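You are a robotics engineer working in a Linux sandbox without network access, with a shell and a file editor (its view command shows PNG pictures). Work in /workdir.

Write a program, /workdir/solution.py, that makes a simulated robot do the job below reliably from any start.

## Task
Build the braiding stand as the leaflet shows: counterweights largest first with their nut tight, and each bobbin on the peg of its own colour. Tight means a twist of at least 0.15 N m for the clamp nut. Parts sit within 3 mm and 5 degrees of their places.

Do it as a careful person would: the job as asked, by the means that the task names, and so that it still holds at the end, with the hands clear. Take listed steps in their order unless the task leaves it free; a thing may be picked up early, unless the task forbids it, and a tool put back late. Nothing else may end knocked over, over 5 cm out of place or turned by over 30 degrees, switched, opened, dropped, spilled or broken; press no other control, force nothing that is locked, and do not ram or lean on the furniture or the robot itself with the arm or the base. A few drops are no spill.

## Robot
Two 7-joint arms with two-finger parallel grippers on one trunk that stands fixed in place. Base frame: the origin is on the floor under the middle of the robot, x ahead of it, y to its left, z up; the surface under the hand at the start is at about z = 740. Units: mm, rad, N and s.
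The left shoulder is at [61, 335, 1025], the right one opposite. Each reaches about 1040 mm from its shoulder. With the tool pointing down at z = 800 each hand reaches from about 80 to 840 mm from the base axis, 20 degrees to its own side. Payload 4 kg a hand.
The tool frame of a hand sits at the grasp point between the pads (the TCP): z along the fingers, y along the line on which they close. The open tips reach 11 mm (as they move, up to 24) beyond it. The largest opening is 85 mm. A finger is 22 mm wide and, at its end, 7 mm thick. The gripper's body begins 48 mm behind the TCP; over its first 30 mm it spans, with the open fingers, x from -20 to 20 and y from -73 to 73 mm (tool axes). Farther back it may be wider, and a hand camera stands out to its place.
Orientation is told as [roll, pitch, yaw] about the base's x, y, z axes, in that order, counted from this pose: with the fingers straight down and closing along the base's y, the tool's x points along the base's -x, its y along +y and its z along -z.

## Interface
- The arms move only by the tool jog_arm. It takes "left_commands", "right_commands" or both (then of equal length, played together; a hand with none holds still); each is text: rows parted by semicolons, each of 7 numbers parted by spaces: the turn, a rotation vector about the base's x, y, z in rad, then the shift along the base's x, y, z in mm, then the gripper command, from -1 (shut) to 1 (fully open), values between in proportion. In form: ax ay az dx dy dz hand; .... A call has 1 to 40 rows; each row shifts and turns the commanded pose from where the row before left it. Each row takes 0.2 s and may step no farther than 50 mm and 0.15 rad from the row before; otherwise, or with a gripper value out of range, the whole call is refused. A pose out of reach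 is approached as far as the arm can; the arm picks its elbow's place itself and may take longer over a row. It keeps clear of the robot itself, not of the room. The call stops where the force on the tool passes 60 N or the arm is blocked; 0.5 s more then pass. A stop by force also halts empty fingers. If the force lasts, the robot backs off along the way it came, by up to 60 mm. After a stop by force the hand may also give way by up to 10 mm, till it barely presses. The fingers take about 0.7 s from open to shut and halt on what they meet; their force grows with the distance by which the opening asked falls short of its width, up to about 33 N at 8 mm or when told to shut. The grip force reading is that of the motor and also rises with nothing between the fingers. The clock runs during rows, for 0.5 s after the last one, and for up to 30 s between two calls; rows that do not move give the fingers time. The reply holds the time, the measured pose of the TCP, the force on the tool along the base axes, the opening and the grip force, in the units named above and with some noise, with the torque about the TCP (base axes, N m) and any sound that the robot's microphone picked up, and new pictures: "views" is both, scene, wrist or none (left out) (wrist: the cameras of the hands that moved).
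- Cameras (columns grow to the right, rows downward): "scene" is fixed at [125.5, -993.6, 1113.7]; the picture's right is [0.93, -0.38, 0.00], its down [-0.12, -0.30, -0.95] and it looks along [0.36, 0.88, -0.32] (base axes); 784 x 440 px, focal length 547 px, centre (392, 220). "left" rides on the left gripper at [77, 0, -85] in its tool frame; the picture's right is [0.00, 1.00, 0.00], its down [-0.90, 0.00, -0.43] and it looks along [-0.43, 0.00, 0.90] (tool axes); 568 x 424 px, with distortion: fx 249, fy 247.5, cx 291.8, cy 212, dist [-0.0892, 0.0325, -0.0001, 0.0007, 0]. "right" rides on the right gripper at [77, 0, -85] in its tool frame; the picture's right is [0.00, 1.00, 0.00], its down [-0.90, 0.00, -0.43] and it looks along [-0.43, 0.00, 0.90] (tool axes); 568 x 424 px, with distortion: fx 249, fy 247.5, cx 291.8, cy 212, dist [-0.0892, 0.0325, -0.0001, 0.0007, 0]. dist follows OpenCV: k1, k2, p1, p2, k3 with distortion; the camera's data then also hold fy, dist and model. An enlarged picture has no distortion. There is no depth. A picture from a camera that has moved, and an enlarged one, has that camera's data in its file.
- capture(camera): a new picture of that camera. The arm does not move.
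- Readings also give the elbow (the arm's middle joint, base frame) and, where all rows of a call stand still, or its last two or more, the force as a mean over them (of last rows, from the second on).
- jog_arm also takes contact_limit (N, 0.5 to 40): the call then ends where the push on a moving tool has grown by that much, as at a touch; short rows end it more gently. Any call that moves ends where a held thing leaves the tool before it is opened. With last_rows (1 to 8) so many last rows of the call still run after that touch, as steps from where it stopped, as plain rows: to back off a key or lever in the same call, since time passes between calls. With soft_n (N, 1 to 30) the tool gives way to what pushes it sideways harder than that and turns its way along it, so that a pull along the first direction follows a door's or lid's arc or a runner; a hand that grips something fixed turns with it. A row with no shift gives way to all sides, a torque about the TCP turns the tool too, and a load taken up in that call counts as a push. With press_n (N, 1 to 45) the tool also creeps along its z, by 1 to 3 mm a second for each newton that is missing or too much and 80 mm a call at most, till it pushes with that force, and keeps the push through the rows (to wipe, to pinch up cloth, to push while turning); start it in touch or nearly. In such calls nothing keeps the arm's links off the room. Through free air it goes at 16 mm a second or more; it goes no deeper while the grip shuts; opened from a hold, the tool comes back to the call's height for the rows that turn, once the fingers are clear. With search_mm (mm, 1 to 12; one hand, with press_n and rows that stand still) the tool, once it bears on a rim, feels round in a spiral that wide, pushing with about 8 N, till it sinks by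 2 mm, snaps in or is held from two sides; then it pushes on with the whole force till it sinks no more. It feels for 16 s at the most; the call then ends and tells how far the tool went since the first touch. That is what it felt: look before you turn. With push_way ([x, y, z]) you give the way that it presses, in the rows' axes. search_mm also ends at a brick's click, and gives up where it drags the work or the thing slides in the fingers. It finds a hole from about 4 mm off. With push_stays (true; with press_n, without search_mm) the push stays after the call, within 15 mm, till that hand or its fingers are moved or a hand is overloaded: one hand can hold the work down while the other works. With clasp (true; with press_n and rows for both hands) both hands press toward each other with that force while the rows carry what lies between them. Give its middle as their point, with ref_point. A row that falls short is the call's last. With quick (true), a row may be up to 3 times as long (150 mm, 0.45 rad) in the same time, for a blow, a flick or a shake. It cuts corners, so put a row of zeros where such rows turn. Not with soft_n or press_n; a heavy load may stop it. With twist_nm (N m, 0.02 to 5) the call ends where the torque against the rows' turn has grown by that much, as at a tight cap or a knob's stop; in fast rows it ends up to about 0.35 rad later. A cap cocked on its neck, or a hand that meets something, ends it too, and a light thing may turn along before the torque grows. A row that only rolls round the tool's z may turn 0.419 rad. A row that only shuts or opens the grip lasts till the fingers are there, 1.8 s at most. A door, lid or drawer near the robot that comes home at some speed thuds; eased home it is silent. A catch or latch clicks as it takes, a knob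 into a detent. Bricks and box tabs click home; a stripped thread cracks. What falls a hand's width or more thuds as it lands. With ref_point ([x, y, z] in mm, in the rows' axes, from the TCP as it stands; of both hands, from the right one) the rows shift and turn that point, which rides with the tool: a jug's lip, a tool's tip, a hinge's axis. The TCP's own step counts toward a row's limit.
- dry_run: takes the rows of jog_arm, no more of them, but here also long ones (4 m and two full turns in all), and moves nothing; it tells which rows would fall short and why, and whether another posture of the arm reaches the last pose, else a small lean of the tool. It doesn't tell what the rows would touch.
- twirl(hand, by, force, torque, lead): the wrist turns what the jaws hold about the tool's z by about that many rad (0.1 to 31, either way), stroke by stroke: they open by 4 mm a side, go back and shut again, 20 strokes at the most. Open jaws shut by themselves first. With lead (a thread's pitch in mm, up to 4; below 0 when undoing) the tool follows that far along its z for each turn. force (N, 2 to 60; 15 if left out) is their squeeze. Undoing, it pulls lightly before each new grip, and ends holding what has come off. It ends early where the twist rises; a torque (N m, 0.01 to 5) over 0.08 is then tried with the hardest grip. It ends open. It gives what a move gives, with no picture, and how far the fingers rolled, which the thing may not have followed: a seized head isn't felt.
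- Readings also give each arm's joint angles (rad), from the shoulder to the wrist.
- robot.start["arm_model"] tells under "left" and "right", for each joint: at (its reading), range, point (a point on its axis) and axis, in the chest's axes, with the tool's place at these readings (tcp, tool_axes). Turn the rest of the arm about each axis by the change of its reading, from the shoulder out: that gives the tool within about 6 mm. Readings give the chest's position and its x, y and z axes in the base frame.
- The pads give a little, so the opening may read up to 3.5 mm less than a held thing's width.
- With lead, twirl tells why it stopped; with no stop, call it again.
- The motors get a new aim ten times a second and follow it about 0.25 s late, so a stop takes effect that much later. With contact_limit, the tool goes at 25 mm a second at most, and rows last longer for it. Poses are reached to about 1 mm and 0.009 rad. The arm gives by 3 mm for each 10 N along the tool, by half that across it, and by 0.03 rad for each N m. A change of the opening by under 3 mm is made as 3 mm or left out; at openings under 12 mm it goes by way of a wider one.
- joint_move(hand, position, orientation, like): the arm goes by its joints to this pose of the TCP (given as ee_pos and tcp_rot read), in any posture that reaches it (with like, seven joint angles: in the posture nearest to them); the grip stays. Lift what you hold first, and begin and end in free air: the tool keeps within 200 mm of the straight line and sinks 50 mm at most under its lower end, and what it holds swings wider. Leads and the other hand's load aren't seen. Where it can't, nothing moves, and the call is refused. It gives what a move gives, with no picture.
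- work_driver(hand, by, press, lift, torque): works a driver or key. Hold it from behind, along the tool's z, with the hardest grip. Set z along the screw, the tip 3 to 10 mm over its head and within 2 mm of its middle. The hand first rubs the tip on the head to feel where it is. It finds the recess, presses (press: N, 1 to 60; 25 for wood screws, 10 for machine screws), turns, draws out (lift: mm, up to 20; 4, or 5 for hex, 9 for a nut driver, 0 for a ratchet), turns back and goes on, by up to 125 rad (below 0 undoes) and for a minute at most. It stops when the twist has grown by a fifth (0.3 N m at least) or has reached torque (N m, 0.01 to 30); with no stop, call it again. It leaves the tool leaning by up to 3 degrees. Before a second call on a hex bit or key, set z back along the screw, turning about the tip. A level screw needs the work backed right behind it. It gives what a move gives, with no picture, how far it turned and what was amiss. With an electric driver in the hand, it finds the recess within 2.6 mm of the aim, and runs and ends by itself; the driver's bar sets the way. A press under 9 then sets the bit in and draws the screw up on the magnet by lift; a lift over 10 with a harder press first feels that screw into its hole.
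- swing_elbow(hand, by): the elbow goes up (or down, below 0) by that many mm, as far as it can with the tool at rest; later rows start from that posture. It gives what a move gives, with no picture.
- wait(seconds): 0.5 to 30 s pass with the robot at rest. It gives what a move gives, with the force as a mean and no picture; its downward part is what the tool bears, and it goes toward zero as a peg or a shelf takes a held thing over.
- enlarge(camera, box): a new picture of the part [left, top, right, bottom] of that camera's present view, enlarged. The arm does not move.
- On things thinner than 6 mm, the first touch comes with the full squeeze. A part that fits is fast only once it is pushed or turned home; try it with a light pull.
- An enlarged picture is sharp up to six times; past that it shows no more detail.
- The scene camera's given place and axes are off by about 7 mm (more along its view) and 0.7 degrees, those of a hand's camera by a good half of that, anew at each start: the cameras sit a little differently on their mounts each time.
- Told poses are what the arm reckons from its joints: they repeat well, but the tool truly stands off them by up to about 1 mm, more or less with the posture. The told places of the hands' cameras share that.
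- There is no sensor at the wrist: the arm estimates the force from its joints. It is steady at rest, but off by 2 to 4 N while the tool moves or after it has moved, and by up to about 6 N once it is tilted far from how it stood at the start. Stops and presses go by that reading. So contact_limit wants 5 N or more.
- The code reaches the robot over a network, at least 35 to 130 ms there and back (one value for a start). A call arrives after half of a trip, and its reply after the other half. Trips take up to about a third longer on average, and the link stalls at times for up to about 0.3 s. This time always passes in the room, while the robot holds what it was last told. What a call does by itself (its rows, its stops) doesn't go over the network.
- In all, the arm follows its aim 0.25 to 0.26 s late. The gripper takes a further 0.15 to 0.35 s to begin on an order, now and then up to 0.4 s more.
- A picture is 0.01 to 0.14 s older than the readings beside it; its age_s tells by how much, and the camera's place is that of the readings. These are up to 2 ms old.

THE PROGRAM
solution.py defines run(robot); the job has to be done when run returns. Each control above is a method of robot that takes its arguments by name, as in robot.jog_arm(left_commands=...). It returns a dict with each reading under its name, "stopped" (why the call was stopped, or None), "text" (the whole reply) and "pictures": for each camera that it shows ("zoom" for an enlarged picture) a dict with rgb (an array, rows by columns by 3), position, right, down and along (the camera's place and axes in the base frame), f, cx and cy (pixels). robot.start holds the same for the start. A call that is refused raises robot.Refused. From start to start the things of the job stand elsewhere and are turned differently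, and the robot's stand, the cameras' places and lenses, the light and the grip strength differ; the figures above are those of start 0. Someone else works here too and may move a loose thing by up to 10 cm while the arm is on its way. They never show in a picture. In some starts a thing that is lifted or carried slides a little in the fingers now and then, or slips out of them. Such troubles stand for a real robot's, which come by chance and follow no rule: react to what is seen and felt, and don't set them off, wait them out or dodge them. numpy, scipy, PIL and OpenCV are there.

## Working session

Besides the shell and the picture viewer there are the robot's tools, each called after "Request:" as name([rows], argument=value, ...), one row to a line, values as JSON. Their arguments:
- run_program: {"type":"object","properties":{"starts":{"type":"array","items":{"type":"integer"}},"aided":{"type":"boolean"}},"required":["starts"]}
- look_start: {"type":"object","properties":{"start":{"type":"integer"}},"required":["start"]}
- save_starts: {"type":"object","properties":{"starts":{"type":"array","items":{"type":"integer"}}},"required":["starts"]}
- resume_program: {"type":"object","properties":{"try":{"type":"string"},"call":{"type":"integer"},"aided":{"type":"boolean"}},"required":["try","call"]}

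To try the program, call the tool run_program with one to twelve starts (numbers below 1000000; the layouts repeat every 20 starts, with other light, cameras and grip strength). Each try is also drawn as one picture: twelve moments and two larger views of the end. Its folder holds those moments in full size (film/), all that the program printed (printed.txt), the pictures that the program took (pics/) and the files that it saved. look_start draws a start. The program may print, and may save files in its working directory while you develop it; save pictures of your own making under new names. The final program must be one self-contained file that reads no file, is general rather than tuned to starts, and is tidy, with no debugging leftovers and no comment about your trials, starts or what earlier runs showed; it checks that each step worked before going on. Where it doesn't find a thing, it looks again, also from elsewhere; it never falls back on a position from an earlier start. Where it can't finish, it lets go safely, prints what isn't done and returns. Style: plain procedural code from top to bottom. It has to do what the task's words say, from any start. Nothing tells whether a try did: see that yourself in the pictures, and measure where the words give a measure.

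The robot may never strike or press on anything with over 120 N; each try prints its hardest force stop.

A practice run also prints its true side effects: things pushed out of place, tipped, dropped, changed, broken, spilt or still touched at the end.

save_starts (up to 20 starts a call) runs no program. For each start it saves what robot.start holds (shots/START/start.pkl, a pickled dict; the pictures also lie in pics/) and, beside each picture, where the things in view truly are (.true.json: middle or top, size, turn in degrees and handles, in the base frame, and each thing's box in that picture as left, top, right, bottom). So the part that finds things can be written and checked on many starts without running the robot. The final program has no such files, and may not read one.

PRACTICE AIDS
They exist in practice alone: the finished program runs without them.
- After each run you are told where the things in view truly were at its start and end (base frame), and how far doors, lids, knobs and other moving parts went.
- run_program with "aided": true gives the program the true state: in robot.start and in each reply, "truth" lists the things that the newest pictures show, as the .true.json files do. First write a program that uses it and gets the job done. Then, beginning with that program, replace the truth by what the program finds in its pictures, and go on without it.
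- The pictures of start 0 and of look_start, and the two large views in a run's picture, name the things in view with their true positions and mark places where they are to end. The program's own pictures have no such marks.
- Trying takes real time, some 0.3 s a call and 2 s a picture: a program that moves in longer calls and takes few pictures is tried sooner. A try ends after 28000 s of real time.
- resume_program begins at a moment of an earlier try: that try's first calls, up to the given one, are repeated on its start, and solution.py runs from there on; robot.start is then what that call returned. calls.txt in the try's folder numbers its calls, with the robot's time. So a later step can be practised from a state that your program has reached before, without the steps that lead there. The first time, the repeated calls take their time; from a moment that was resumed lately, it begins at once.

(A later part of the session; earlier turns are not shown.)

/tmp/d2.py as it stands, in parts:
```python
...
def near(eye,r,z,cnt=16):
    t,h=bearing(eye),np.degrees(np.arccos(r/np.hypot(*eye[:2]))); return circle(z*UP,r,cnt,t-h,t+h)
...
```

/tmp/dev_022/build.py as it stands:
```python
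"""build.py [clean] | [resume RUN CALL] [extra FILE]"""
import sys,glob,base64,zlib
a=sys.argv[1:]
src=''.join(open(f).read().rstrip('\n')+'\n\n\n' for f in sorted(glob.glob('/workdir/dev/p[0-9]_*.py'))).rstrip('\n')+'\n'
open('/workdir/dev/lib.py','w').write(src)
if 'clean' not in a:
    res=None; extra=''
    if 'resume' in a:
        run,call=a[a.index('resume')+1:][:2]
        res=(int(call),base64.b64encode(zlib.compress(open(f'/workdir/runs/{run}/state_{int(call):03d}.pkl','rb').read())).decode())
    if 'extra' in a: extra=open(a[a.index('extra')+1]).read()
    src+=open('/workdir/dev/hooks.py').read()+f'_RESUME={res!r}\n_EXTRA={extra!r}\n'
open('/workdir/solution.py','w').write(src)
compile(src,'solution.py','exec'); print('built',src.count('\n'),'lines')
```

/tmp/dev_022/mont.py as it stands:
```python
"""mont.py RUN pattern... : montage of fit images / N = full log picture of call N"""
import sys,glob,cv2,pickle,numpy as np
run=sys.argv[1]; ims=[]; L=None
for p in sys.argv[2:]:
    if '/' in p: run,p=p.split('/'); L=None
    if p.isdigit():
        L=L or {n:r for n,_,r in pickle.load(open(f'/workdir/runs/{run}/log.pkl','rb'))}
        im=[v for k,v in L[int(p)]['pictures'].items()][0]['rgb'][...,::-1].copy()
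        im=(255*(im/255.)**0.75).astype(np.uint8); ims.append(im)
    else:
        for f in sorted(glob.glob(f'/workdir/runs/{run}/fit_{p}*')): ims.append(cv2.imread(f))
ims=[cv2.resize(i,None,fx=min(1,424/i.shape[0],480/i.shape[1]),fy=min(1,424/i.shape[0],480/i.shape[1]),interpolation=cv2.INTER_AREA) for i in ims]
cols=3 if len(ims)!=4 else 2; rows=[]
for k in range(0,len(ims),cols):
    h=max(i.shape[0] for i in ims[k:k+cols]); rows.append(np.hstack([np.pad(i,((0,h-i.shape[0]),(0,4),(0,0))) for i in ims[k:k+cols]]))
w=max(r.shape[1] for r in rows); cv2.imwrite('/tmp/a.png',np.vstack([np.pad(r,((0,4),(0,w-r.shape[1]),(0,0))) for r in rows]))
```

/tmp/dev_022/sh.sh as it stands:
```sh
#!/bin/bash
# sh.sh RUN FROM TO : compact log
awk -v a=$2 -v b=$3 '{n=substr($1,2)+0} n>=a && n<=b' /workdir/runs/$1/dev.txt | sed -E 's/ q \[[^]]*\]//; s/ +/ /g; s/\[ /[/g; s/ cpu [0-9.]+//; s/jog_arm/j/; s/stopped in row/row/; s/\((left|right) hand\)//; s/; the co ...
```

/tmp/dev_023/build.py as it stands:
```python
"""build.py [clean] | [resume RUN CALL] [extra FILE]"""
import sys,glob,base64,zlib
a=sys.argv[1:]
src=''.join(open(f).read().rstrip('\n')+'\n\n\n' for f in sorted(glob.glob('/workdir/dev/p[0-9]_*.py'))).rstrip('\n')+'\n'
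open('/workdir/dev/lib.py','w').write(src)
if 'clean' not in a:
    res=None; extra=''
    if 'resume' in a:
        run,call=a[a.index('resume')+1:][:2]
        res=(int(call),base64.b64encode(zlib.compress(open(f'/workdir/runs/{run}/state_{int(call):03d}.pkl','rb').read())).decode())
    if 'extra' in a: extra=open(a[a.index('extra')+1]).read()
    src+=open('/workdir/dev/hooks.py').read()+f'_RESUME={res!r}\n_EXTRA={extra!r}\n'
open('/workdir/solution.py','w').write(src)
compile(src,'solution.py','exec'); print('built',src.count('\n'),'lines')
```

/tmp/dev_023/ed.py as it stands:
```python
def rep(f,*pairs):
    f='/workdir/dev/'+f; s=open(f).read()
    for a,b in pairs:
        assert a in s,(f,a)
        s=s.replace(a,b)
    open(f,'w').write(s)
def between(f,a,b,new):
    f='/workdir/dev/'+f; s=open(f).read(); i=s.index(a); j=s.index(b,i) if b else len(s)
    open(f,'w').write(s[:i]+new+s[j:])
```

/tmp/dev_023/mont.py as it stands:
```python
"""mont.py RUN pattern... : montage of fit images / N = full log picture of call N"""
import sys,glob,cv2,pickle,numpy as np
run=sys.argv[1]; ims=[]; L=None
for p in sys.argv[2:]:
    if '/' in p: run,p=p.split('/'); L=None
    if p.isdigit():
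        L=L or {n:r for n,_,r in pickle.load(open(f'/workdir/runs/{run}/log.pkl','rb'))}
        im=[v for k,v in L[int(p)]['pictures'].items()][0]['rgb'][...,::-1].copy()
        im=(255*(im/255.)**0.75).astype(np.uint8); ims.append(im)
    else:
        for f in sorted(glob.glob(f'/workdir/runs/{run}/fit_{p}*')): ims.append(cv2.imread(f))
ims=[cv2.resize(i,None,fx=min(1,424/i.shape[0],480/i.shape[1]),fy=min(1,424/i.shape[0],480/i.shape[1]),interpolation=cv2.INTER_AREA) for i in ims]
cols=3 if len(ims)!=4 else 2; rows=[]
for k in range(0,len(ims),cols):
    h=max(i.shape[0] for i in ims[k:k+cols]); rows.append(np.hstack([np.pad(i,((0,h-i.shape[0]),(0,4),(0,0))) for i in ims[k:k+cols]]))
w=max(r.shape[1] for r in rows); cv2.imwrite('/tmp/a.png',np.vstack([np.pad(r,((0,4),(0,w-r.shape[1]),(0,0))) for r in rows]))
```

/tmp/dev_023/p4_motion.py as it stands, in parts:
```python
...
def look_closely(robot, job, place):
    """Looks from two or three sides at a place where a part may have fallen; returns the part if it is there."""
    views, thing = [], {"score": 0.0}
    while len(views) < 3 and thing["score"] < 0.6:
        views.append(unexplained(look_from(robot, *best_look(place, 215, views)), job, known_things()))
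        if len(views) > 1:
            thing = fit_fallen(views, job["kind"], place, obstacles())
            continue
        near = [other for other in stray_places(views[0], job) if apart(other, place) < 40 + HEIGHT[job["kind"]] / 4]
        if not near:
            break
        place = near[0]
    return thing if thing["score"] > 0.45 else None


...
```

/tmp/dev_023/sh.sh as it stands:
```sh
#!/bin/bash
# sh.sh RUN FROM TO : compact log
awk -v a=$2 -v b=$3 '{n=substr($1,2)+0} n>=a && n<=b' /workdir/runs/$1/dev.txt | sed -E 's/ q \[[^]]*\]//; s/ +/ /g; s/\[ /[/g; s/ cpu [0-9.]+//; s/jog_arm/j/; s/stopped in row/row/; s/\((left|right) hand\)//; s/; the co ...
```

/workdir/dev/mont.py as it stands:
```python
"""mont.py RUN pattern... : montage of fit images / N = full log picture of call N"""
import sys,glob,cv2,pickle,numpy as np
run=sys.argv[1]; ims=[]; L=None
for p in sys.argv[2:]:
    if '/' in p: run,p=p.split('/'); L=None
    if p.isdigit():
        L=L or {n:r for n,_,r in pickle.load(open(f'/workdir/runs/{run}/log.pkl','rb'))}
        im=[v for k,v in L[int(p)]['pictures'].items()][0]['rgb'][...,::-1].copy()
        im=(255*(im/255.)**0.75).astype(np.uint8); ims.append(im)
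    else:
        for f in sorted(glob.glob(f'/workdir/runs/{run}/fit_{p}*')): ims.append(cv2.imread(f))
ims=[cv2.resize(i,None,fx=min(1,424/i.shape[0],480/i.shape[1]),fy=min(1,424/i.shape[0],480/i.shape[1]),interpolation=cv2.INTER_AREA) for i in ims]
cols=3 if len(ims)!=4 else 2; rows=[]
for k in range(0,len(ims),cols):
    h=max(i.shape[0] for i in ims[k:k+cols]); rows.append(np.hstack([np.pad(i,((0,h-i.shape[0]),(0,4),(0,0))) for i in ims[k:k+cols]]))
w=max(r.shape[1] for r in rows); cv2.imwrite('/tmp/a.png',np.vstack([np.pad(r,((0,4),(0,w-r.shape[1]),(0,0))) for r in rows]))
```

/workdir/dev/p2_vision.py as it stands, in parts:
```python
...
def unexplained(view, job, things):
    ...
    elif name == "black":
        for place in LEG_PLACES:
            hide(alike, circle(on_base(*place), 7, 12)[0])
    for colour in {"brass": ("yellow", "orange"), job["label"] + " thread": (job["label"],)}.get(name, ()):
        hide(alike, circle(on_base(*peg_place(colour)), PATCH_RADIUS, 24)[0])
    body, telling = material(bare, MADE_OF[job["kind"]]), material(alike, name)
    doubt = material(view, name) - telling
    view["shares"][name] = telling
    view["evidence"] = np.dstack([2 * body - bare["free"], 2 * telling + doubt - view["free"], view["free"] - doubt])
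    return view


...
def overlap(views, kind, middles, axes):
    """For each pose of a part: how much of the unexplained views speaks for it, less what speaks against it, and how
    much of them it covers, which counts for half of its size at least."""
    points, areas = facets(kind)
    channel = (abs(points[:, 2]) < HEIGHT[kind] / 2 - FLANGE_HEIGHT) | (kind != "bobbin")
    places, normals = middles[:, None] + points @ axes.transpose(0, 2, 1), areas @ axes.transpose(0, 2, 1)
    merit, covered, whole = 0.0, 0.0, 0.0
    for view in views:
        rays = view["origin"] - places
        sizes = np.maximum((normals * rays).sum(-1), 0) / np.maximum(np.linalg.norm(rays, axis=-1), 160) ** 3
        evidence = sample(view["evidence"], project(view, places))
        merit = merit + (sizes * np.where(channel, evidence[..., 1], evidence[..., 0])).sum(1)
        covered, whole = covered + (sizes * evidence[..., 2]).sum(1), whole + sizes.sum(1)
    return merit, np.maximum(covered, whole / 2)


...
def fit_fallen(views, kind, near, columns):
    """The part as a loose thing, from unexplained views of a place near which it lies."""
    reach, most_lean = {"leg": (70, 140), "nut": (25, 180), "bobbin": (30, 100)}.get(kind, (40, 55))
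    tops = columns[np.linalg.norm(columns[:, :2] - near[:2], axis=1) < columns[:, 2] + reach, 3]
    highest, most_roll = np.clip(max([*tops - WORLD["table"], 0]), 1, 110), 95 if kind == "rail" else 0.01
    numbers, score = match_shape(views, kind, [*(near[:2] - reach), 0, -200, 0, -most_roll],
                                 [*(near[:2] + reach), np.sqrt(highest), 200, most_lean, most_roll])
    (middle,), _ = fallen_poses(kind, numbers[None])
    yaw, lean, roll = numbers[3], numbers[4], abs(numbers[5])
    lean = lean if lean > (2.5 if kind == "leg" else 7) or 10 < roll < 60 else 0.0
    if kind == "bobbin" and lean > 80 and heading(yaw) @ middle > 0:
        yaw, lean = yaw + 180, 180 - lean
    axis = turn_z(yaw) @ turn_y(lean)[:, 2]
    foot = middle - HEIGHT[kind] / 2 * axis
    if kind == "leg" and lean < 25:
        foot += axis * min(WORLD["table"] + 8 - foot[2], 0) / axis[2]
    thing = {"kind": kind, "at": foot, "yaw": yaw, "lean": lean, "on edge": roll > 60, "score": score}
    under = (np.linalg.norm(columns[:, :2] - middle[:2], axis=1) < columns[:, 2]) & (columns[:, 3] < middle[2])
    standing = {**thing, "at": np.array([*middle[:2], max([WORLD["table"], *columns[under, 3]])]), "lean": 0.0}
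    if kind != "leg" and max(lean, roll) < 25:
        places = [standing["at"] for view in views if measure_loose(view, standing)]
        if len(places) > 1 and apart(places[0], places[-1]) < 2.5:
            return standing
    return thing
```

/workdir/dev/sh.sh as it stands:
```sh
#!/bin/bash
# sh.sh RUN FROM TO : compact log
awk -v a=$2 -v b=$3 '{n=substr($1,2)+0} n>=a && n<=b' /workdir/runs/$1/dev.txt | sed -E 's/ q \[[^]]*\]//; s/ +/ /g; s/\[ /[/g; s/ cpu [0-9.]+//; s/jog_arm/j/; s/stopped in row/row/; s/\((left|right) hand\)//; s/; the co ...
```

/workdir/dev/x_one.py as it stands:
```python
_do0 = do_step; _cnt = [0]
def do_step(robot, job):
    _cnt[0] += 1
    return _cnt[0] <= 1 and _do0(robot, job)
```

Request:
resume_program(try="023_start7", call=286, aided=true)

```text
start 7: the program ran to its end; ended at 1858 s after 713 calls; force stops 0; side effects: none; picture: runs/025_start7/film.png
truly, at the start (base frame, mm): round stand base middle [496.0, -86.0, 776.0], turned -90.0 degrees; largest counterweight middle [484.0, -447.0, 744.0], turned 146.0 degrees; large counterweight middle [318.0, -425.0, 744.0], turned -12.0 degrees; small counterweight middle [327.0, -236.0, 744.0], turned 46.0 degrees; smallest counterweight middle [331.0, -334.0, 744.0], turned -96.0 degrees; stand leg middle [634.0, -299.0, 835.0], turned -94.0 degrees; stand leg middle [631.0, -353.0, 835.0], turned -94.0 degrees; stand leg middle [627.0, -407.0, 835.0], turned -94.0 degrees; stand leg middle [624.0, -461.0, 835.0], turned -94.0 degrees; leg rail middle [478.0, -544.0, 747.0], turned 51.0 degrees; leg rail middle [437.0, -301.0, 747.0], turned 66.0 degrees; weighted bobbin middle [354.0, 122.0, 759.0], turned 134.0 degrees; weighted bobbin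 middle [323.0, 35.0, 759.0], turned -87.0 degrees; weighted bobbin middle [326.0, 191.0, 759.0], turned 141.0 degrees; weighted bobbin middle [382.0, 293.0, 759.0], turned 3.0 degrees; weighted bobbin middle [388.0, 371.0, 759.0], turned -154.0 degrees
truly, at the end (base frame, mm): round stand base middle [496.0, -86.0, 776.0], turned -90.0 degrees; largest counterweight middle [496.0, -86.0, 768.0], turned 145.0 degrees; large counterweight middle [496.0, -86.0, 777.0], turned -12.0 degrees; small counterweight middle [496.0, -86.0, 786.0], turned 53.0 degrees; smallest counterweight middle [496.0, -86.0, 795.0], turned -97.0 degrees; stand leg middle [529.0, -44.0, 840.0], turned -94.0 degrees; stand leg middle [528.0, -128.0, 840.0], turned -95.0 degrees; stand leg middle [463.0, -44.0, 840.0], turned -94.0 degrees; stand leg middle [462.0, -128.0, 840.0], turned -94.0 degrees; leg rail middle [496.0, -128.0, 856.0], turned 90.0 degrees; leg rail middle [496.0, -44.0, 856.0], turned 89.0 degrees; weighted bobbin middle [354.0, 122.0, 759.0], turned 134.0 degrees; weighted bobbin middle [323.0, 35.0, 759.0], turned -87.0 degrees; weighted bobbin middle [326.0, 191.0, 759.0], turned 141.0 degrees; weighted bobbin middle [445.0, 159.0, 780.0], turned 11.0 degrees; weighted bobbin middle [388.0, 371.0, 759.0], turned -154.0 degrees
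purple bobbin: the purple bobbin is not in sight
purple bobbin: the purple bobbin is not in sight
purple bobbin: the purple bobbin is not in sight
purple bobbin: the purple bobbin is not in sight
purple bobbin: the purple bobbin is not in sight
purple bobbin: the purple bobbin is not in sight
purple bobbin: the purple bobbin is not in sight
purple bobbin: the purple bobbin is not in sight
purple bobbin: the purple bobbin is not in sight
purple bobbin: the purple bobbin is not in sight
purple bobbin: the purple bobbin is not in sight
Not done: purple bobbin, yellow bobbin, teal bobbin, red bobbin, orange bobbin, blue bobbin, pink bobbin, green bobbin, top
```

```bash
cd /workdir; dev/sh.sh 025_start7 286 330 170 | grep -v " j [lr] " | head -60; ls runs/025_start7 | grep fallen | head
```

```text
[286] ==== STEP purple bobbin
[289] stray [[447.0, 163.0, 755.0]]
[289] look at [446.7 162.6 755. ] left [423.9 172.8 879.1 155.9 0. ]
[292] stray []
[297] stray [[451.0, 182.0, 755.0]]
[297] look at [451.5 182.4 755. ] left [428.2 191.5 879.1 158.7 0. ]
[302] stray []
[305] stray [[445.0, 158.0, 755.0]]
[305] look at [444.5 158.4 755. ] left [421.8 168.9 879.1 155.3 0. ]
[308] stray []
[313] stray [[436.0, 184.0, 755.0]]
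[313] look at [435.9 184.1 755. ] left [412.7 193.5 879.1 158.1 0. ]
[318] stray []
[321] stray []
[321] route 3 [1085.2 1085.2 1085. ]
[323] route 3 [1085.1 1085.1 1085. ]
[326] stray [[445.0, 159.0, 755.0]]
[326] route 3 [1085. 1085. 1085.]
[328] route 2 [1085. 1085.]
```

```bash
cd /workdir; python3 dev/mont.py 025_start7 289 292 308; sed -n 1,140p dev/p2_vision.py
```

```text
# ---------------------------------------------------------------- pictures
def measured_tool(reply, hand):
    turned = Rotation.from_euler("xyz", reply[hand + "_tcp_rot"]).as_matrix()
    return np.array(reply[hand + "_ee_pos"], float), turned @ TOOL_DOWN


def mounted(view, mount):
    """The view with its camera at this offset (mm and mrad) from the nominal mount."""
    position, axes = view["tool"]
    turned = Rotation.from_rotvec(np.asarray(mount[3:]) / 1000).as_matrix()
    return {**view, "origin": position + axes @ (CAMERA_AT + mount[:3]), "axes": axes @ turned @ CAMERA_AXES}


def project(view, points):
    local = (np.asarray(points, float) - view["origin"]) @ view["axes"]
    depth = np.maximum(local[..., 2], 1.0)
    x, y = np.clip(local[..., 0] / depth, -3, 3), np.clip(local[..., 1] / depth, -3, 3)
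    k1, k2, p1, p2, k3 = view["dist"]
    r2 = x * x + y * y
    scale = 1 + r2 * (k1 + r2 * (k2 + r2 * k3))
    u = x * scale + 2 * p1 * x * y + p2 * (r2 + 2 * x * x)
    v = y * scale + p1 * (r2 + 2 * y * y) + 2 * p2 * x * y
    return np.stack([view["cx"] - 0.5 + view["f"] * u, view["cy"] - 0.5 + view["fy"] * v], -1)


def sample(image, pixels, how=cv2.INTER_LINEAR):
    pixels = np.asarray(pixels, np.float32)
    grid = pixels.reshape(-1, pixels.shape[-2], 2)
    return cv2.remap(image, grid[..., 0], grid[..., 1], how).reshape(pixels.shape[:-1] + image.shape[2:])


def hide(view, points, margin=2):
    """Marks the part of the picture that the hull of these points covers."""
    hull = cv2.convexHull(np.round(project(view, points)).clip(-5000, 5000).astype(np.int32))
    cv2.fillConvexPoly(view["free"], hull, 0.0)
    cv2.polylines(view["free"], [hull], True, 0.0, 2 * margin + 1)


def copy_of(view):
    """A copy of a view in which more may be hidden."""
    return {**view, "free": view["free"].copy(), "shares": {}}


def make_view(reply, hand, picture):
    """A hand camera's picture with its geometry and the part of it that the fingers leave free."""
    view = {"hand": hand, "reply": reply, "tool": measured_tool(reply, hand), "f": picture["f"], "cx": picture["cx"],
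            "fy": picture.get("fy", picture["f"]), "cy": picture["cy"], "dist": picture.get("dist", [0.0] * 5),
            "image": cv2.GaussianBlur(np.asarray(picture["rgb"], np.float32), (0, 0), 0.7)}
    view = {**mounted(view, ARM[hand]["mount"]), "shares": {}}
    view["free"] = np.zeros(view["image"].shape[:2], np.float32)
    view["free"][3:-3, 3:-3] = 1
    position, axes = view["tool"]
    for block in hand_blocks(reply[hand + "_finger_gap"]):
        hide(view, position + block_points(block, 25) @ axes.T, 3 if ARM[hand]["calibrated"] else 14)
    return view


def tint(view):
    """Per pixel: log red over green, log blue over green and log green, all against the table top."""
    if "tint" not in view:
        logs = np.log(view["image"] + 8)
        tints = np.dstack([logs[..., 0] - logs[..., 1], logs[..., 2] - logs[..., 1], logs[..., 1]])
        seen = tints[::3, ::3][view["free"][::3, ::3] > 0]
        pale = seen[(abs(seen[:, 0] - 0.04) < 0.13) & (seen[:, 1] > -0.24) & (seen[:, 1] < 0) & (seen[:, 2] > 4.6)]
        arm = ARM[view["hand"]]
        if len(pale) > 0.12 * len(seen) or "white" not in arm:
            pale = pale if len(pale) > 50 else seen
            arm["white"] = np.median(pale[pale[:, 2] >= np.percentile(pale[:, 2], 45)], 0)
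        view["tint"] = (tints - arm["white"]).astype(np.float32)
    return view["tint"]


def thread_shares(tints):
    """How much each of these tints looks like each of the threads."""
    tints, pure = tints[..., :2] - np.float32(FLANGE), np.float32(list(THREADS.values())) - np.float32(FLANGE)
    strength = np.clip(tints @ pure.T / (pure ** 2).sum(1), 0, 1.1)
    misses = np.linalg.norm(tints[..., None, :] - strength[..., None] * pure, axis=-1)
    return (misses == misses.min(-1, keepdims=True)) * ramp(misses, 0.25, 0.1) * ramp(strength, 0.25, 0.75)


def material(view, name):
    """How much each pixel looks like this material, from 0 to 1."""
    if name not in view["shares"]:
        r, b, v = np.moveaxis(tint(view), 2, 0)
        if name == "table":
            share = ramp(abs(r), 0.10, 0.06) * ramp(b, -0.14, -0.08) * ramp(b, 0.07, 0.04) * ramp(v, -0.75, -0.55)
        elif name == "wood":
            share = (ramp(r, 0.03, 0.09) * ramp(r, 0.34, 0.27) * ramp(b, -0.05, -0.11) * ramp(b, -0.55, -0.42)
                     * ramp(v, -0.95, -0.7))
        elif name == "brass":
            glare = ramp(b, -0.05, -0.14) * ramp(r, 0.07, 0.03) * ramp(v, -0.1, 0.0)
            share = np.maximum(ramp(b + 0.3 * r, -0.24, -0.36) * ramp(r, 0.38, 0.3) * ramp(r, -0.2, -0.1), glare)
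        elif name == "walnut":
            share = (ramp(r, 0.07, 0.14) * ramp(r, 0.5, 0.4) * ramp(b, -0.32, -0.22) * ramp(b, 0.12, 0.04)
                     * ramp(v, -0.4, -0.55))
        elif name == "slate":
            share = ramp(r, 0.05, 0.0) * ramp(r, -0.25, -0.15) * ramp(b - r, 0.04, 0.09) * ramp(v, -0.2, -0.35)
        elif name == "black":
            share = ramp(v, -0.6, -0.85) * ramp(abs(r), 0.16, 0.1) * ramp(abs(b - 0.06), 0.26, 0.18)
        elif name in PATCHES:
            share = ramp(np.hypot(r - PATCHES[name][0], b - PATCHES[name][1]), 0.33, 0.2)
        else:
            share = thread_shares(tint(view))[..., list(THREADS).index(name.removesuffix(" thread"))]
        view["shares"][name] = (share * view["free"]).astype(np.float32)
    return view["shares"][name]


def share_at(view, name, points):
    """The share of the material among those of the points that are in sight, and how many of them are."""
    pixels = project(view, points)
    seen = sample(view["free"], pixels).sum(-1)
    return sample(material(view, name), pixels).sum(-1) / np.maximum(seen, 1), seen / pixels.shape[-2]


def edges_near(view, outline, span):
    """Looks across an outline for the nearest strong edge: its pixels, the normals, and which are usable."""
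    points, tangents = outline
    pixels = project(view, points)
    along = project(view, points + 0.05 * tangents) - pixels
    along /= np.maximum(np.linalg.norm(along, axis=1), 1e-9)[:, None]
    normals = np.c_[-along[:, 1], along[:, 0]]
    steps = np.arange(-span - 1, span + 1.01, 0.5)
    lines = pixels[:, None] + steps[None, :, None] * normals[:, None]
    colours = sample(view["image"], lines, cv2.INTER_CUBIC)
    slope = np.linalg.norm(colours[:, 2:] - colours[:, :-2], axis=2)
    before, here, after = slope[:, :-2], slope[:, 1:-1], slope[:, 2:]
    merit = here * ((here >= before) & (here >= after)) * (1 - 0.5 * (steps[2:-2] / span) ** 2)
    rows, best = np.arange(len(points)), merit.argmax(1)
    a, b, c = before[rows, best], here[rows, best], after[rows, best]
    found = pixels + (steps[best + 2] + 0.25 * (a - c) / np.minimum(a - 2 * b + c, -1e-3))[:, None] * normals
    in_sight = sample(view["free"], pixels) > 0.99
    return found, normals, in_sight & (merit[rows, best] > 4) & (sample(view["free"], found) > 0.99), in_sight


def fit_outline(views, outline, guess, spread, spans, placed=None):
    """Fits the numbers of outline(numbers, view) to the edges in the views, held loosely to the guess.

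    Returns the numbers, the share of the outline in sight that lies on an edge, and the share in sight."""
    guess, spread = np.array(guess, float), np.array(spread, float)
    placed = placed or (lambda numbers, view: view)
```

View /tmp/a.png

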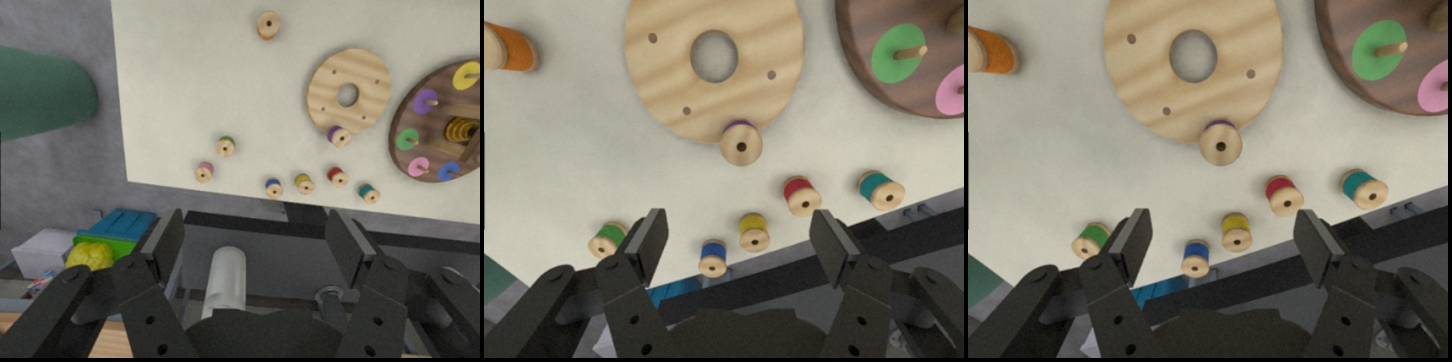

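```bash
cd /workdir; cat > /tmp/e.py <<'EOF'
exec(open('/workdir/dev/ed.py').read())
rep('p4_motion.py',("""        if not near:
            break
        place = near[0]
""","""        if not near and job["kind"] != "bobbin":
            break
        place = near[0] if near else place
"""),
('''    """Looks from two or three sides at a place where a part may have fallen; returns the part if it is there."""''',
'''    """Looks from two or three sides at a place where a part may have fallen; returns the part if it is there. A
    bobbin may show no thread from the first side."""'''))
EOF
python3 /tmp/e.py; python3 dev/build.py resume 023_start7 286 extra dev/x_one.py
```

```text
built 2139 lines
```

Request:
resume_program(try="023_start7", call=286, aided=true)

```text
start 7: the program ran to its end; ended at 1791 s after 625 calls; force stops 0; side effects: none; picture: runs/026_start7/film.png
truly, at the start (base frame, mm): round stand base middle [496.0, -86.0, 776.0], turned -90.0 degrees; largest counterweight middle [484.0, -447.0, 744.0], turned 146.0 degrees; large counterweight middle [318.0, -425.0, 744.0], turned -12.0 degrees; small counterweight middle [327.0, -236.0, 744.0], turned 46.0 degrees; smallest counterweight middle [331.0, -334.0, 744.0], turned -96.0 degrees; stand leg middle [634.0, -299.0, 835.0], turned -94.0 degrees; stand leg middle [631.0, -353.0, 835.0], turned -94.0 degrees; stand leg middle [627.0, -407.0, 835.0], turned -94.0 degrees; stand leg middle [624.0, -461.0, 835.0], turned -94.0 degrees; leg rail middle [478.0, -544.0, 747.0], turned 51.0 degrees; leg rail middle [437.0, -301.0, 747.0], turned 66.0 degrees; weighted bobbin middle [354.0, 122.0, 759.0], turned 134.0 degrees; weighted bobbin middle [323.0, 35.0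, 759.0], turned -87.0 degrees; weighted bobbin middle [326.0, 191.0, 759.0], turned 141.0 degrees; weighted bobbin middle [382.0, 293.0, 759.0], turned 3.0 degrees; weighted bobbin middle [388.0, 371.0, 759.0], turned -154.0 degrees
truly, at the end (base frame, mm): round stand base middle [496.0, -86.0, 776.0], turned -90.0 degrees; largest counterweight middle [496.0, -86.0, 768.0], turned 145.0 degrees; large counterweight middle [496.0, -86.0, 777.0], turned -12.0 degrees; small counterweight middle [496.0, -86.0, 786.0], turned 53.0 degrees; smallest counterweight middle [496.0, -86.0, 795.0], turned -97.0 degrees; stand leg middle [529.0, -44.0, 840.0], turned -94.0 degrees; stand leg middle [528.0, -128.0, 840.0], turned -95.0 degrees; stand leg middle [463.0, -44.0, 840.0], turned -94.0 degrees; stand leg middle [462.0, -128.0, 840.0], turned -94.0 degrees; leg rail middle [496.0, -128.0, 856.0], turned 90.0 degrees; leg rail middle [496.0, -44.0, 856.0], turned 89.0 degrees; weighted bobbin middle [354.0, 122.0, 759.0], turned 134.0 degrees; weighted bobbin middle [323.0, 35.0, 759.0], turned -87.0 degrees; weighted bobbin middle [326.0, 191.0, 759.0], turned 141.0 degrees; weighted bobbin middle [445.0, 159.0, 780.0], turned 11.0 degrees; weighted bobbin middle [388.0, 371.0, 759.0], turned -154.0 degrees
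purple bobbin: the purple bobbin is not in sight
purple bobbin: the purple bobbin is not in sight
purple bobbin: the purple bobbin is not in sight
purple bobbin: the purple bobbin is not in sight
purple bobbin: the purple bobbin is not in sight
purple bobbin: the purple bobbin is not in sight
purple bobbin: the purple bobbin is not in sight
purple bobbin: the purple bobbin is not in sight
purple bobbin: the purple bobbin is not in sight
Not done: purple bobbin, yellow bobbin, teal bobbin, red bobbin, orange bobbin, blue bobbin, pink bobbin, green bobbin, top
```

```bash
cd /workdir; dev/sh.sh 026_start7 286 330 170 | grep -v " j [lr] " | head -30; ls runs/026_start7 | grep fallen | head -8; f=$(ls runs/026_start7 | grep fallen | head -1 | cut -c5-8); python3 dev/mont.py 026_start7 $f $(ls runs/026_start7 | grep fallen | sed -n 3p | cut -c5-8)
```

```text
[286] ==== STEP purple bobbin
[289] stray [[447.0, 163.0, 755.0]]
[289] look at [446.6 162.7 755. ] left [423.8 172.9 879.1 155.9 0. ]
[292] stray []
[292] look at [446.6 162.7 755. ] left [438.7 161.9 881.4 5.9 -15. ]
[295] fit bobbin foot [445.8 159.7 762. ] d [-0.3 -0.4 -0. ] rot [0. -0. 0.] edge 0.91
[295] fit bobbin foot [445.8 159.2 762. ] d [-0. -0.5 -0. ] rot [0. -0. -0.] edge 0.66
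[295] FALLEN bobbin mid [445.8 159.2 781. ] yaw -36 lean 0 score 0.25 TRUE d [-0.8 -0.2 -1. ] weighted bobbin tilt 0
[295] look at [446.6 162.7 755. ] left [435.7 267.6 825.1 95.9 45. ]
[298] fit bobbin foot [445.8 159.7 762. ] d [-0. 0.2 -0. ] rot [0. -0. 0.] edge 0.93
[298] fit bobbin foot [445.8 159.2 762. ] d [-0.1 -0.5 -0. ] rot [0. -0. 0.] edge 0.68
[298] fit bobbin foot [445.7 160.6 762. ] d [1.4 -0. -0. ] rot [-0. 0. -0.] edge 0.89
[298] FALLEN bobbin mid [445.7 160.6 781. ] yaw -15 lean 0 score 0.26 TRUE d [-0.7 -1.6 -1. ] weighted bobbin tilt 0
[303] stray [[452.0, 180.0, 755.0]]
[303] look at [451.7 180.4 755. ] left [428.4 189.6 879.1 158.4 0. ]
[308] stray []
[308] look at [451.7 180.4 755. ] left [443.8 179.2 881.4 8.4 -15. ]
[311] fit bobbin foot [445.8 159.7 762. ] d [-0.4 -0.2 -0. ] rot [0. -0. -0.] edge 0.86
[311] fit bobbin foot [445.8 159.3 762. ] d [-0.1 -0.5 -0. ] rot [-0. -0. -0.] edge 0.74
[311] FALLEN bobbin mid [445.8 159.3 781. ] yaw 17 lean 0 score 0.24 TRUE d [-0.8 -0.3 -1. ] weighted bobbin tilt 0
[311] look at [451.7 180.4 755. ] left [436.2 284.7 825.1 98.4 45. ]
[314] fit bobbin foot [445.9 159.8 762. ] d [-0.2 -0.2 -0. ] rot [-0. -0. 0.] edge 0.87
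[314] fit bobbin foot [445.8 159.3 762. ] d [-0.2 -0.5 -0. ] rot [-0. -0. 0.] edge 0.73
[314] fit bobbin foot [445.8 160.6 762. ] d [1.3 -0.2 -0. ] rot [0. 0. -0.] edge 0.87
[314] FALLEN bobbin mid [445.8 160.6 781. ] yaw 67 lean 0 score 0.26 TRUE d [-0.8 -1.6 -1. ] weighted bobbin tilt 0
[317] stray [[445.0, 159.0, 755.0]]
[317] look at [445.4 158.8 755. ] left [422.7 169.2 879.1 155.4 0. ]
[320] stray []
[320] look at [445.4 158.8 755. ] left [437.4 158. 881.4 5.4 -15. ]
[323] fit bobbin foot [445.8 159.3 762. ] d [-0.2 0.1 -0. ] rot [0. -0. 0.] edge 0.87
fit_295_fallen0.jpg
fit_295_fallen1.jpg
fit_298_fallen0.jpg
fit_298_fallen1.jpg
fit_298_fallen2.jpg
fit_311_fallen0.jpg
fit_311_fallen1.jpg
fit_314_fallen0.jpg
```

View /tmp/a.png

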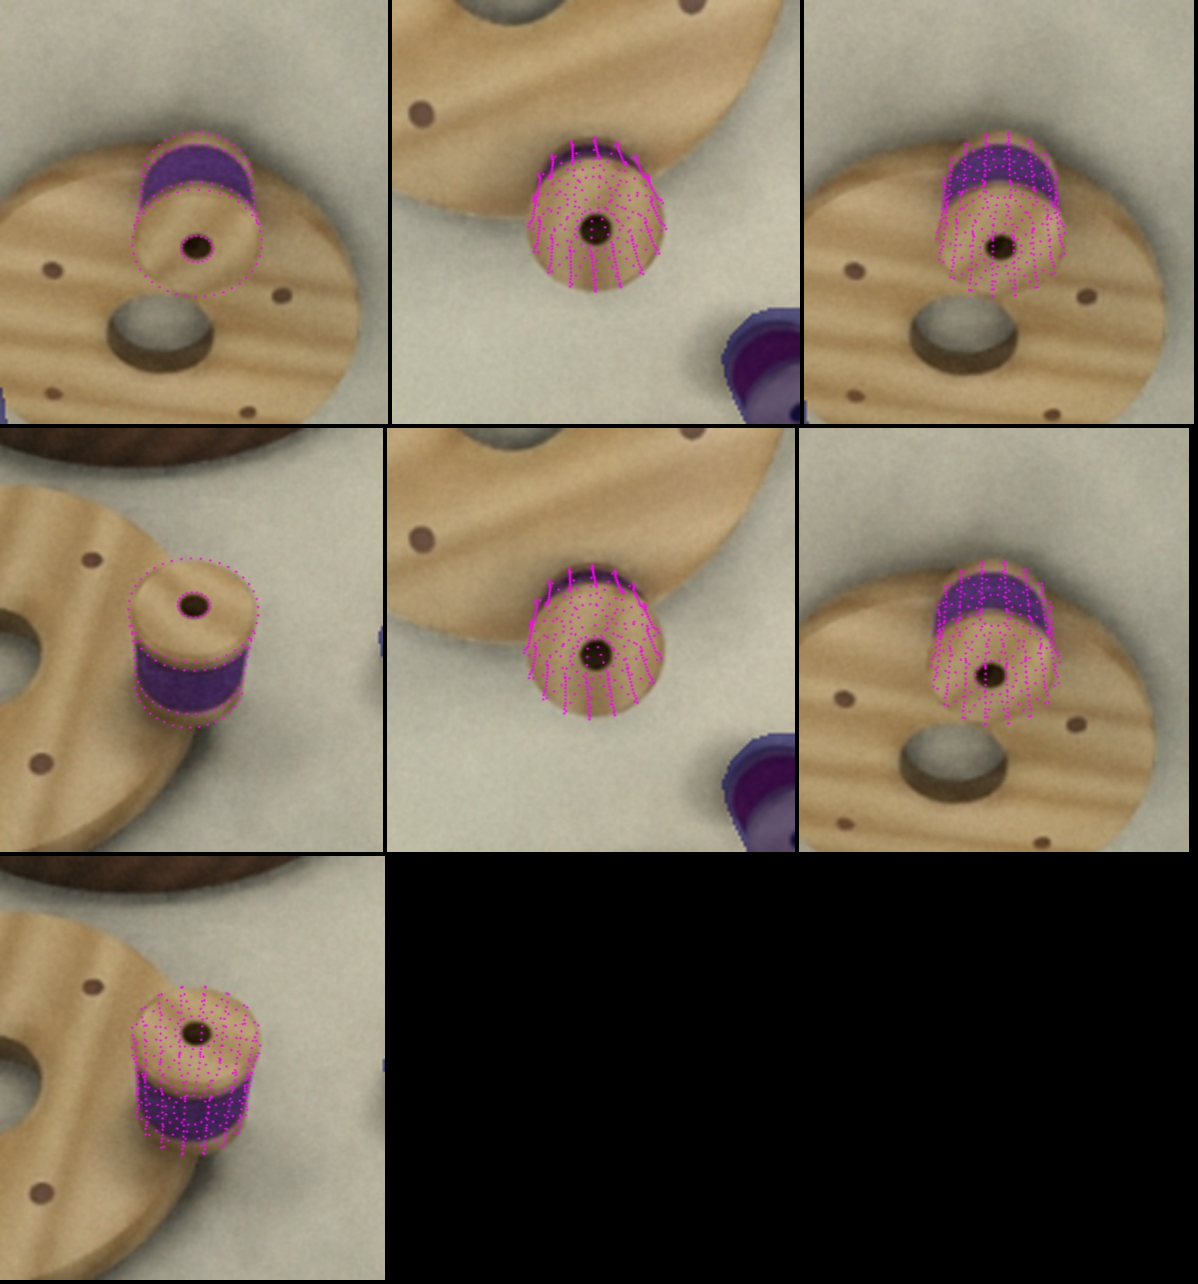

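```bash
cd /workdir; cat > /tmp/e.py <<'EOF'
exec(open('/workdir/dev/ed.py').read())
rep('p2_vision.py',("""    view["evidence"] = np.dstack([2 * body - bare["free"], 2 * telling + doubt - view["free"], view["free"] - doubt])
""","""    view["evidence"] = np.dstack([2 * body - bare["free"], bare["free"],
                                  2 * telling + doubt - view["free"], view["free"] - doubt])
"""),
("""        merit = merit + (sizes * np.where(channel, evidence[..., 1], evidence[..., 0])).sum(1)
        covered, whole = covered + (sizes * evidence[..., 2]).sum(1), whole + sizes.sum(1)
    return merit, np.maximum(covered, whole / 2)
""","""        sums = sums + (sizes[..., None] * np.where(telling[:, None], evidence[..., 2:], evidence[..., :2])).sum(1)
        whole = whole + sizes.sum(1)
    return sums[:, 0], np.maximum(sums[:, 1], whole / 2)
"""),
("""    channel = (abs(points""","""    telling = (abs(points"""),
("""    merit, covered, whole = 0.0, 0.0, 0.0
""","""    sums, whole = 0.0, 0.0
"""),
("""            return standing
""","""            return {**standing, "score": min(score + 0.25, 1.0)}
"""))
EOF
python3 /tmp/e.py; python3 dev/build.py resume 023_start7 286 extra dev/x_one.py
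```

```text
built 2140 lines
```

Request:
resume_program(try="023_start7", call=286, aided=true)

```text
start 7: the program ran to its end; ended at 821 s after 27 calls; force stops 0; side effects: none; picture: runs/027_start7/film.png
truly, at the start (base frame, mm): round stand base middle [496.0, -86.0, 776.0], turned -90.0 degrees; largest counterweight middle [484.0, -447.0, 744.0], turned 146.0 degrees; large counterweight middle [318.0, -425.0, 744.0], turned -12.0 degrees; small counterweight middle [327.0, -236.0, 744.0], turned 46.0 degrees; smallest counterweight middle [331.0, -334.0, 744.0], turned -96.0 degrees; stand leg middle [634.0, -299.0, 835.0], turned -94.0 degrees; stand leg middle [631.0, -353.0, 835.0], turned -94.0 degrees; stand leg middle [627.0, -407.0, 835.0], turned -94.0 degrees; stand leg middle [624.0, -461.0, 835.0], turned -94.0 degrees; leg rail middle [478.0, -544.0, 747.0], turned 51.0 degrees; leg rail middle [437.0, -301.0, 747.0], turned 66.0 degrees; weighted bobbin middle [354.0, 122.0, 759.0], turned 134.0 degrees; weighted bobbin middle [323.0, 35.0, 759.0], turned -87.0 degrees; weighted bobbin middle [326.0, 191.0, 759.0], turned 141.0 degrees; weighted bobbin middle [382.0, 293.0, 759.0], turned 3.0 degrees; weighted bobbin middle [388.0, 371.0, 759.0], turned -154.0 degrees
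truly, at the end (base frame, mm): round stand base middle [496.0, -86.0, 776.0], turned -90.0 degrees; largest counterweight middle [496.0, -86.0, 768.0], turned 145.0 degrees; large counterweight middle [496.0, -86.0, 777.0], turned -12.0 degrees; small counterweight middle [496.0, -86.0, 786.0], turned 53.0 degrees; smallest counterweight middle [496.0, -86.0, 795.0], turned -97.0 degrees; stand leg middle [529.0, -44.0, 840.0], turned -94.0 degrees; stand leg middle [528.0, -128.0, 840.0], turned -95.0 degrees; stand leg middle [463.0, -44.0, 840.0], turned -94.0 degrees; stand leg middle [462.0, -128.0, 840.0], turned -94.0 degrees; leg rail middle [496.0, -128.0, 856.0], turned 90.0 degrees; leg rail middle [496.0, -44.0, 856.0], turned 89.0 degrees; weighted bobbin middle [354.0, 122.0, 759.0], turned 134.0 degrees; weighted bobbin middle [323.0, 35.0, 759.0], turned -87.0 degrees; weighted bobbin middle [326.0, 191.0, 759.0], turned 141.0 degrees; weighted bobbin middle [534.0, 4.0, 783.0], turned -146.0 degrees; weighted bobbin middle [388.0, 371.0, 759.0], turned -154.0 degrees
Not done: yellow bobbin, teal bobbin, red bobbin, orange bobbin, blue bobbin, pink bobbin, green bobbin, top
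```

```bash
cd /workdir; dev/sh.sh 027_start7 286 330 170 | grep -E "FALLEN|plan|held|lowered|PRINT"; python3 dev/build.py resume 023_start16 457 extra dev/x_one.py
```

```text
[295] FALLEN bobbin mid [445.8 159.1 781. ] yaw -33 lean 0 score 0.74 TRUE d [-0.8 -0.1 -1. ] weighted bobbin tilt 0
[295] plan purple bobbin left -14 [-1.7 0. 29.1] [444.9 157.7 791.1 57. -14. ] [534.2 5.8 793.5 259.6 -14. ] cost 23
[305] held True lean 0.5 TRUE d [0.4 -0.4 -1.6] tilt 1
[309] lowered, left 1.0 foot off [-0.8 0.2 1. ]
[313] PRINT Not done: yellow bobbin, teal bobbin, red bobbin, orange bobbin, blue bobbin, pink bobbin, green bobbin, top
built 2140 lines
```

Request:
resume_program(try="023_start16", call=457, aided=true)

```text
start 16: the program ran to its end; ended at 1296 s after 60 calls; force stops 0; side effects: none; picture: runs/028_start16/film.png
truly, at the start (base frame, mm): round stand base middle [615.0, 85.0, 776.0], turned -178.0 degrees; largest counterweight middle [544.0, -272.0, 744.0], turned 18.0 degrees; large counterweight middle [409.0, -116.0, 744.0], turned 110.0 degrees; small counterweight middle [617.0, -343.0, 744.0], turned -99.0 degrees; smallest counterweight middle [601.0, -94.0, 744.0], turned -106.0 degrees; stand leg middle [743.0, -139.0, 835.0], turned -107.0 degrees; stand leg middle [727.0, -191.0, 835.0], turned -107.0 degrees; stand leg middle [712.0, -243.0, 835.0], turned -107.0 degrees; stand leg middle [697.0, -294.0, 835.0], turned -107.0 degrees; leg rail middle [453.0, -304.0, 747.0], turned -30.0 degrees; leg rail middle [531.0, -158.0, 747.0], turned 9.0 degrees; weighted bobbin middle [770.0, 291.0, 759.0], turned 105.0 degrees; weighted bobbin middle [450.0, 130.0, 759.0], turned -92.0 degrees; weighted bobbin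 middle [387.0, 316.0, 759.0], turned 119.0 degrees; weighted bobbin middle [437.0, 456.0, 759.0], turned 44.0 degrees; weighted bobbin middle [548.0, 551.0, 759.0], turned -92.0 degrees
truly, at the end (base frame, mm): round stand base middle [615.0, 85.0, 776.0], turned -178.0 degrees; largest counterweight middle [615.0, 85.0, 768.0], turned 20.0 degrees; large counterweight middle [615.0, 85.0, 777.0], turned 73.0 degrees; small counterweight middle [615.0, 85.0, 786.0], turned -97.0 degrees; smallest counterweight middle [616.0, 85.0, 795.0], turned -121.0 degrees; stand leg middle [656.0, 119.0, 840.0], turned -114.0 degrees; stand leg middle [572.0, 117.0, 840.0], turned -104.0 degrees; stand leg middle [574.0, 51.0, 840.0], turned -109.0 degrees; stand leg middle [658.0, 53.0, 840.0], turned -98.0 degrees; leg rail middle [573.0, 84.0, 856.0], turned 2.0 degrees; leg rail middle [657.0, 86.0, 856.0], turned -179.0 degrees; weighted bobbin middle [526.0, 44.0, 783.0], turned -104.0 degrees; weighted bobbin middle [581.0, -7.0, 783.0], turned -103.0 degrees; weighted bobbin middle [656.0, -5.0, 783.0], turned -17.0 degrees; weighted bobbin middle [707.0, 51.0, 783.0], turned 50.0 degrees; weighted bobbin middle [548.0, 551.0, 759.0], turned -92.0 degrees
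Not done: orange bobbin, blue bobbin, pink bobbin, green bobbin, top
```

```bash
cd /workdir; dev/sh.sh 028_start16 457 530 170 | grep -E "FALLEN|plan|held|lowered|PRINT|stray"; python3 dev/build.py resume 023_start5 462 extra dev/x_one.py
```

```text
[460] stray []
[465] stray []
[470] stray []
[475] stray []
[480] stray []
[485] stray [[671.0, 283.0, 755.0]]
[490] stray []
[493] FALLEN bobbin mid [665.4 274.4 781. ] yaw -24 lean 0 score 0.82 TRUE d [0.6 0.6 -1. ] weighted bobbin tilt 0
[493] plan red bobbin left -14 [-1.7 0. 29.1] [667. 275. 791.1 200.9 -14. ] [524.5 44.3 793.3 11.9 -14. ] cost 30
[503] held True lean 0.2 TRUE d [0.6 0.1 -1. ] tilt 1
[506] lowered, left 26.6 foot off [0.3 0.2 26.6]
[510] held True lean 0.2 TRUE d [0.9 0.3 -0.3] tilt 1
[513] lowered, left 0.2 foot off [-0.5 0.1 0.2]
[517] PRINT Not done: orange bobbin, blue bobbin, pink bobbin, green bobbin, top
built 2140 lines
```

Request:
resume_program(try="023_start5", call=462, aided=true)

```text
start 5: the program ran to its end; ended at 1326 s after 62 calls; force stops 0; side effects: none; picture: runs/029_start5/film.png
truly, at the start (base frame, mm): round stand base middle [483.0, -4.0, 776.0], turned -167.0 degrees; largest counterweight middle [319.0, -274.0, 744.0], turned -121.0 degrees; large counterweight middle [470.0, -287.0, 744.0], turned -58.0 degrees; small counterweight middle [356.0, -421.0, 744.0], turned -175.0 degrees; smallest counterweight middle [385.0, -520.0, 744.0], turned 24.0 degrees; stand leg middle [562.0, -207.0, 835.0], turned -94.0 degrees; stand leg middle [558.0, -260.0, 835.0], turned -94.0 degrees; stand leg middle [554.0, -314.0, 835.0], turned -94.0 degrees; stand leg middle [550.0, -368.0, 835.0], turned -94.0 degrees; leg rail middle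 [489.0, -474.0, 747.0], turned -137.0 degrees; leg rail middle [348.0, -194.0, 747.0], turned -99.0 degrees; weighted bobbin middle [346.0, 339.0, 759.0], turned -72.0 degrees; weighted bobbin middle [391.0, 504.0, 759.0], turned 146.0 degrees; weighted bobbin middle [403.0, 410.0, 759.0], turned 47.0 degrees; weighted bobbin middle [308.0, 457.0, 759.0], turned -131.0 degrees; weighted bobbin middle [257.0, 184.0, 759.0], turned -178.0 degrees
truly, at the end (base frame, mm): round stand base middle [483.0, -4.0, 776.0], turned -167.0 degrees; largest counterweight middle [483.0, -4.0, 768.0], turned -127.0 degrees; large counterweight middle [483.0, -4.0, 777.0], turned -34.0 degrees; small counterweight middle [483.0, -4.0, 786.0], turned -178.0 degrees; smallest counterweight middle [483.0, -4.0, 795.0], turned 24.0 degrees; stand leg middle [531.0, -27.0, 840.0], turned -96.0 degrees; stand leg middle [449.0, -45.0, 840.0], turned -96.0 degrees; stand leg middle [516.0, 38.0, 840.0], turned -96.0 degrees; stand leg middle [435.0, 19.0, 840.0], turned -97.0 degrees; leg rail middle [524.0, 6.0, 856.0], turned -168.0 degrees; leg rail middle [442.0, -13.0, 856.0], turned -168.0 degrees; weighted bobbin middle [403.0, -60.0, 783.0], turned 138.0 degrees; weighted bobbin middle [466.0, -101.0, 783.0], turned 88.0 degrees; weighted bobbin middle [539.0, -84.0, 783.0], turned 127.0 degrees; weighted bobbin middle [579.0, -21.0, 783.0], turned -128.0 degrees; weighted bobbin middle [257.0, 184.0, 759.0], turned -178.0 degrees
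Not done: green bobbin, top
```

```bash
cd /workdir; dev/sh.sh 029_start5 462 530 170 | grep -E "FALLEN|plan|held|lowered|PRINT|stray"; cp -r dev /tmp/dev_029; (echo '_SEED=2; _DROP={"bobbin":0.3,"nut":0.6,"top":0.8,"rail":0.4,"leg":0.15,**dict.fromkeys(WEIGHTS,0.35)}; _KINDS=tuple(HEIGHT)'; cat dev/x_drop.py) > /tmp/x.py; python3 dev/build.py extra /tmp/x.py
```

```text
[465] stray []
[470] stray []
[475] stray []
[480] stray []
[485] stray [[488.0, 302.0, 755.0]]
[488] stray []
[491] FALLEN bobbin mid [494.4 312.7 760.9] yaw 15 lean 0 score 0.26
[494] FALLEN bobbin mid [487.4 304.3 781. ] yaw 49 lean 0 score 0.53
[494] plan pink bobbin left -14 [-1.7 0. 29.1] [486.8 305.9 791.1 289.3 -14. ] [499.7 94.1 793.1 267.6 -14. ] cost 10
[504] held True lean 0.7
[511] lowered, left 27.0 foot off [0.3 0.5 27. ]
[515] held True lean 0.2
[520] lowered, left -0.2 foot off [-0.4 0. -0.2]
[524] PRINT Not done: green bobbin, top
built 2140 lines
```

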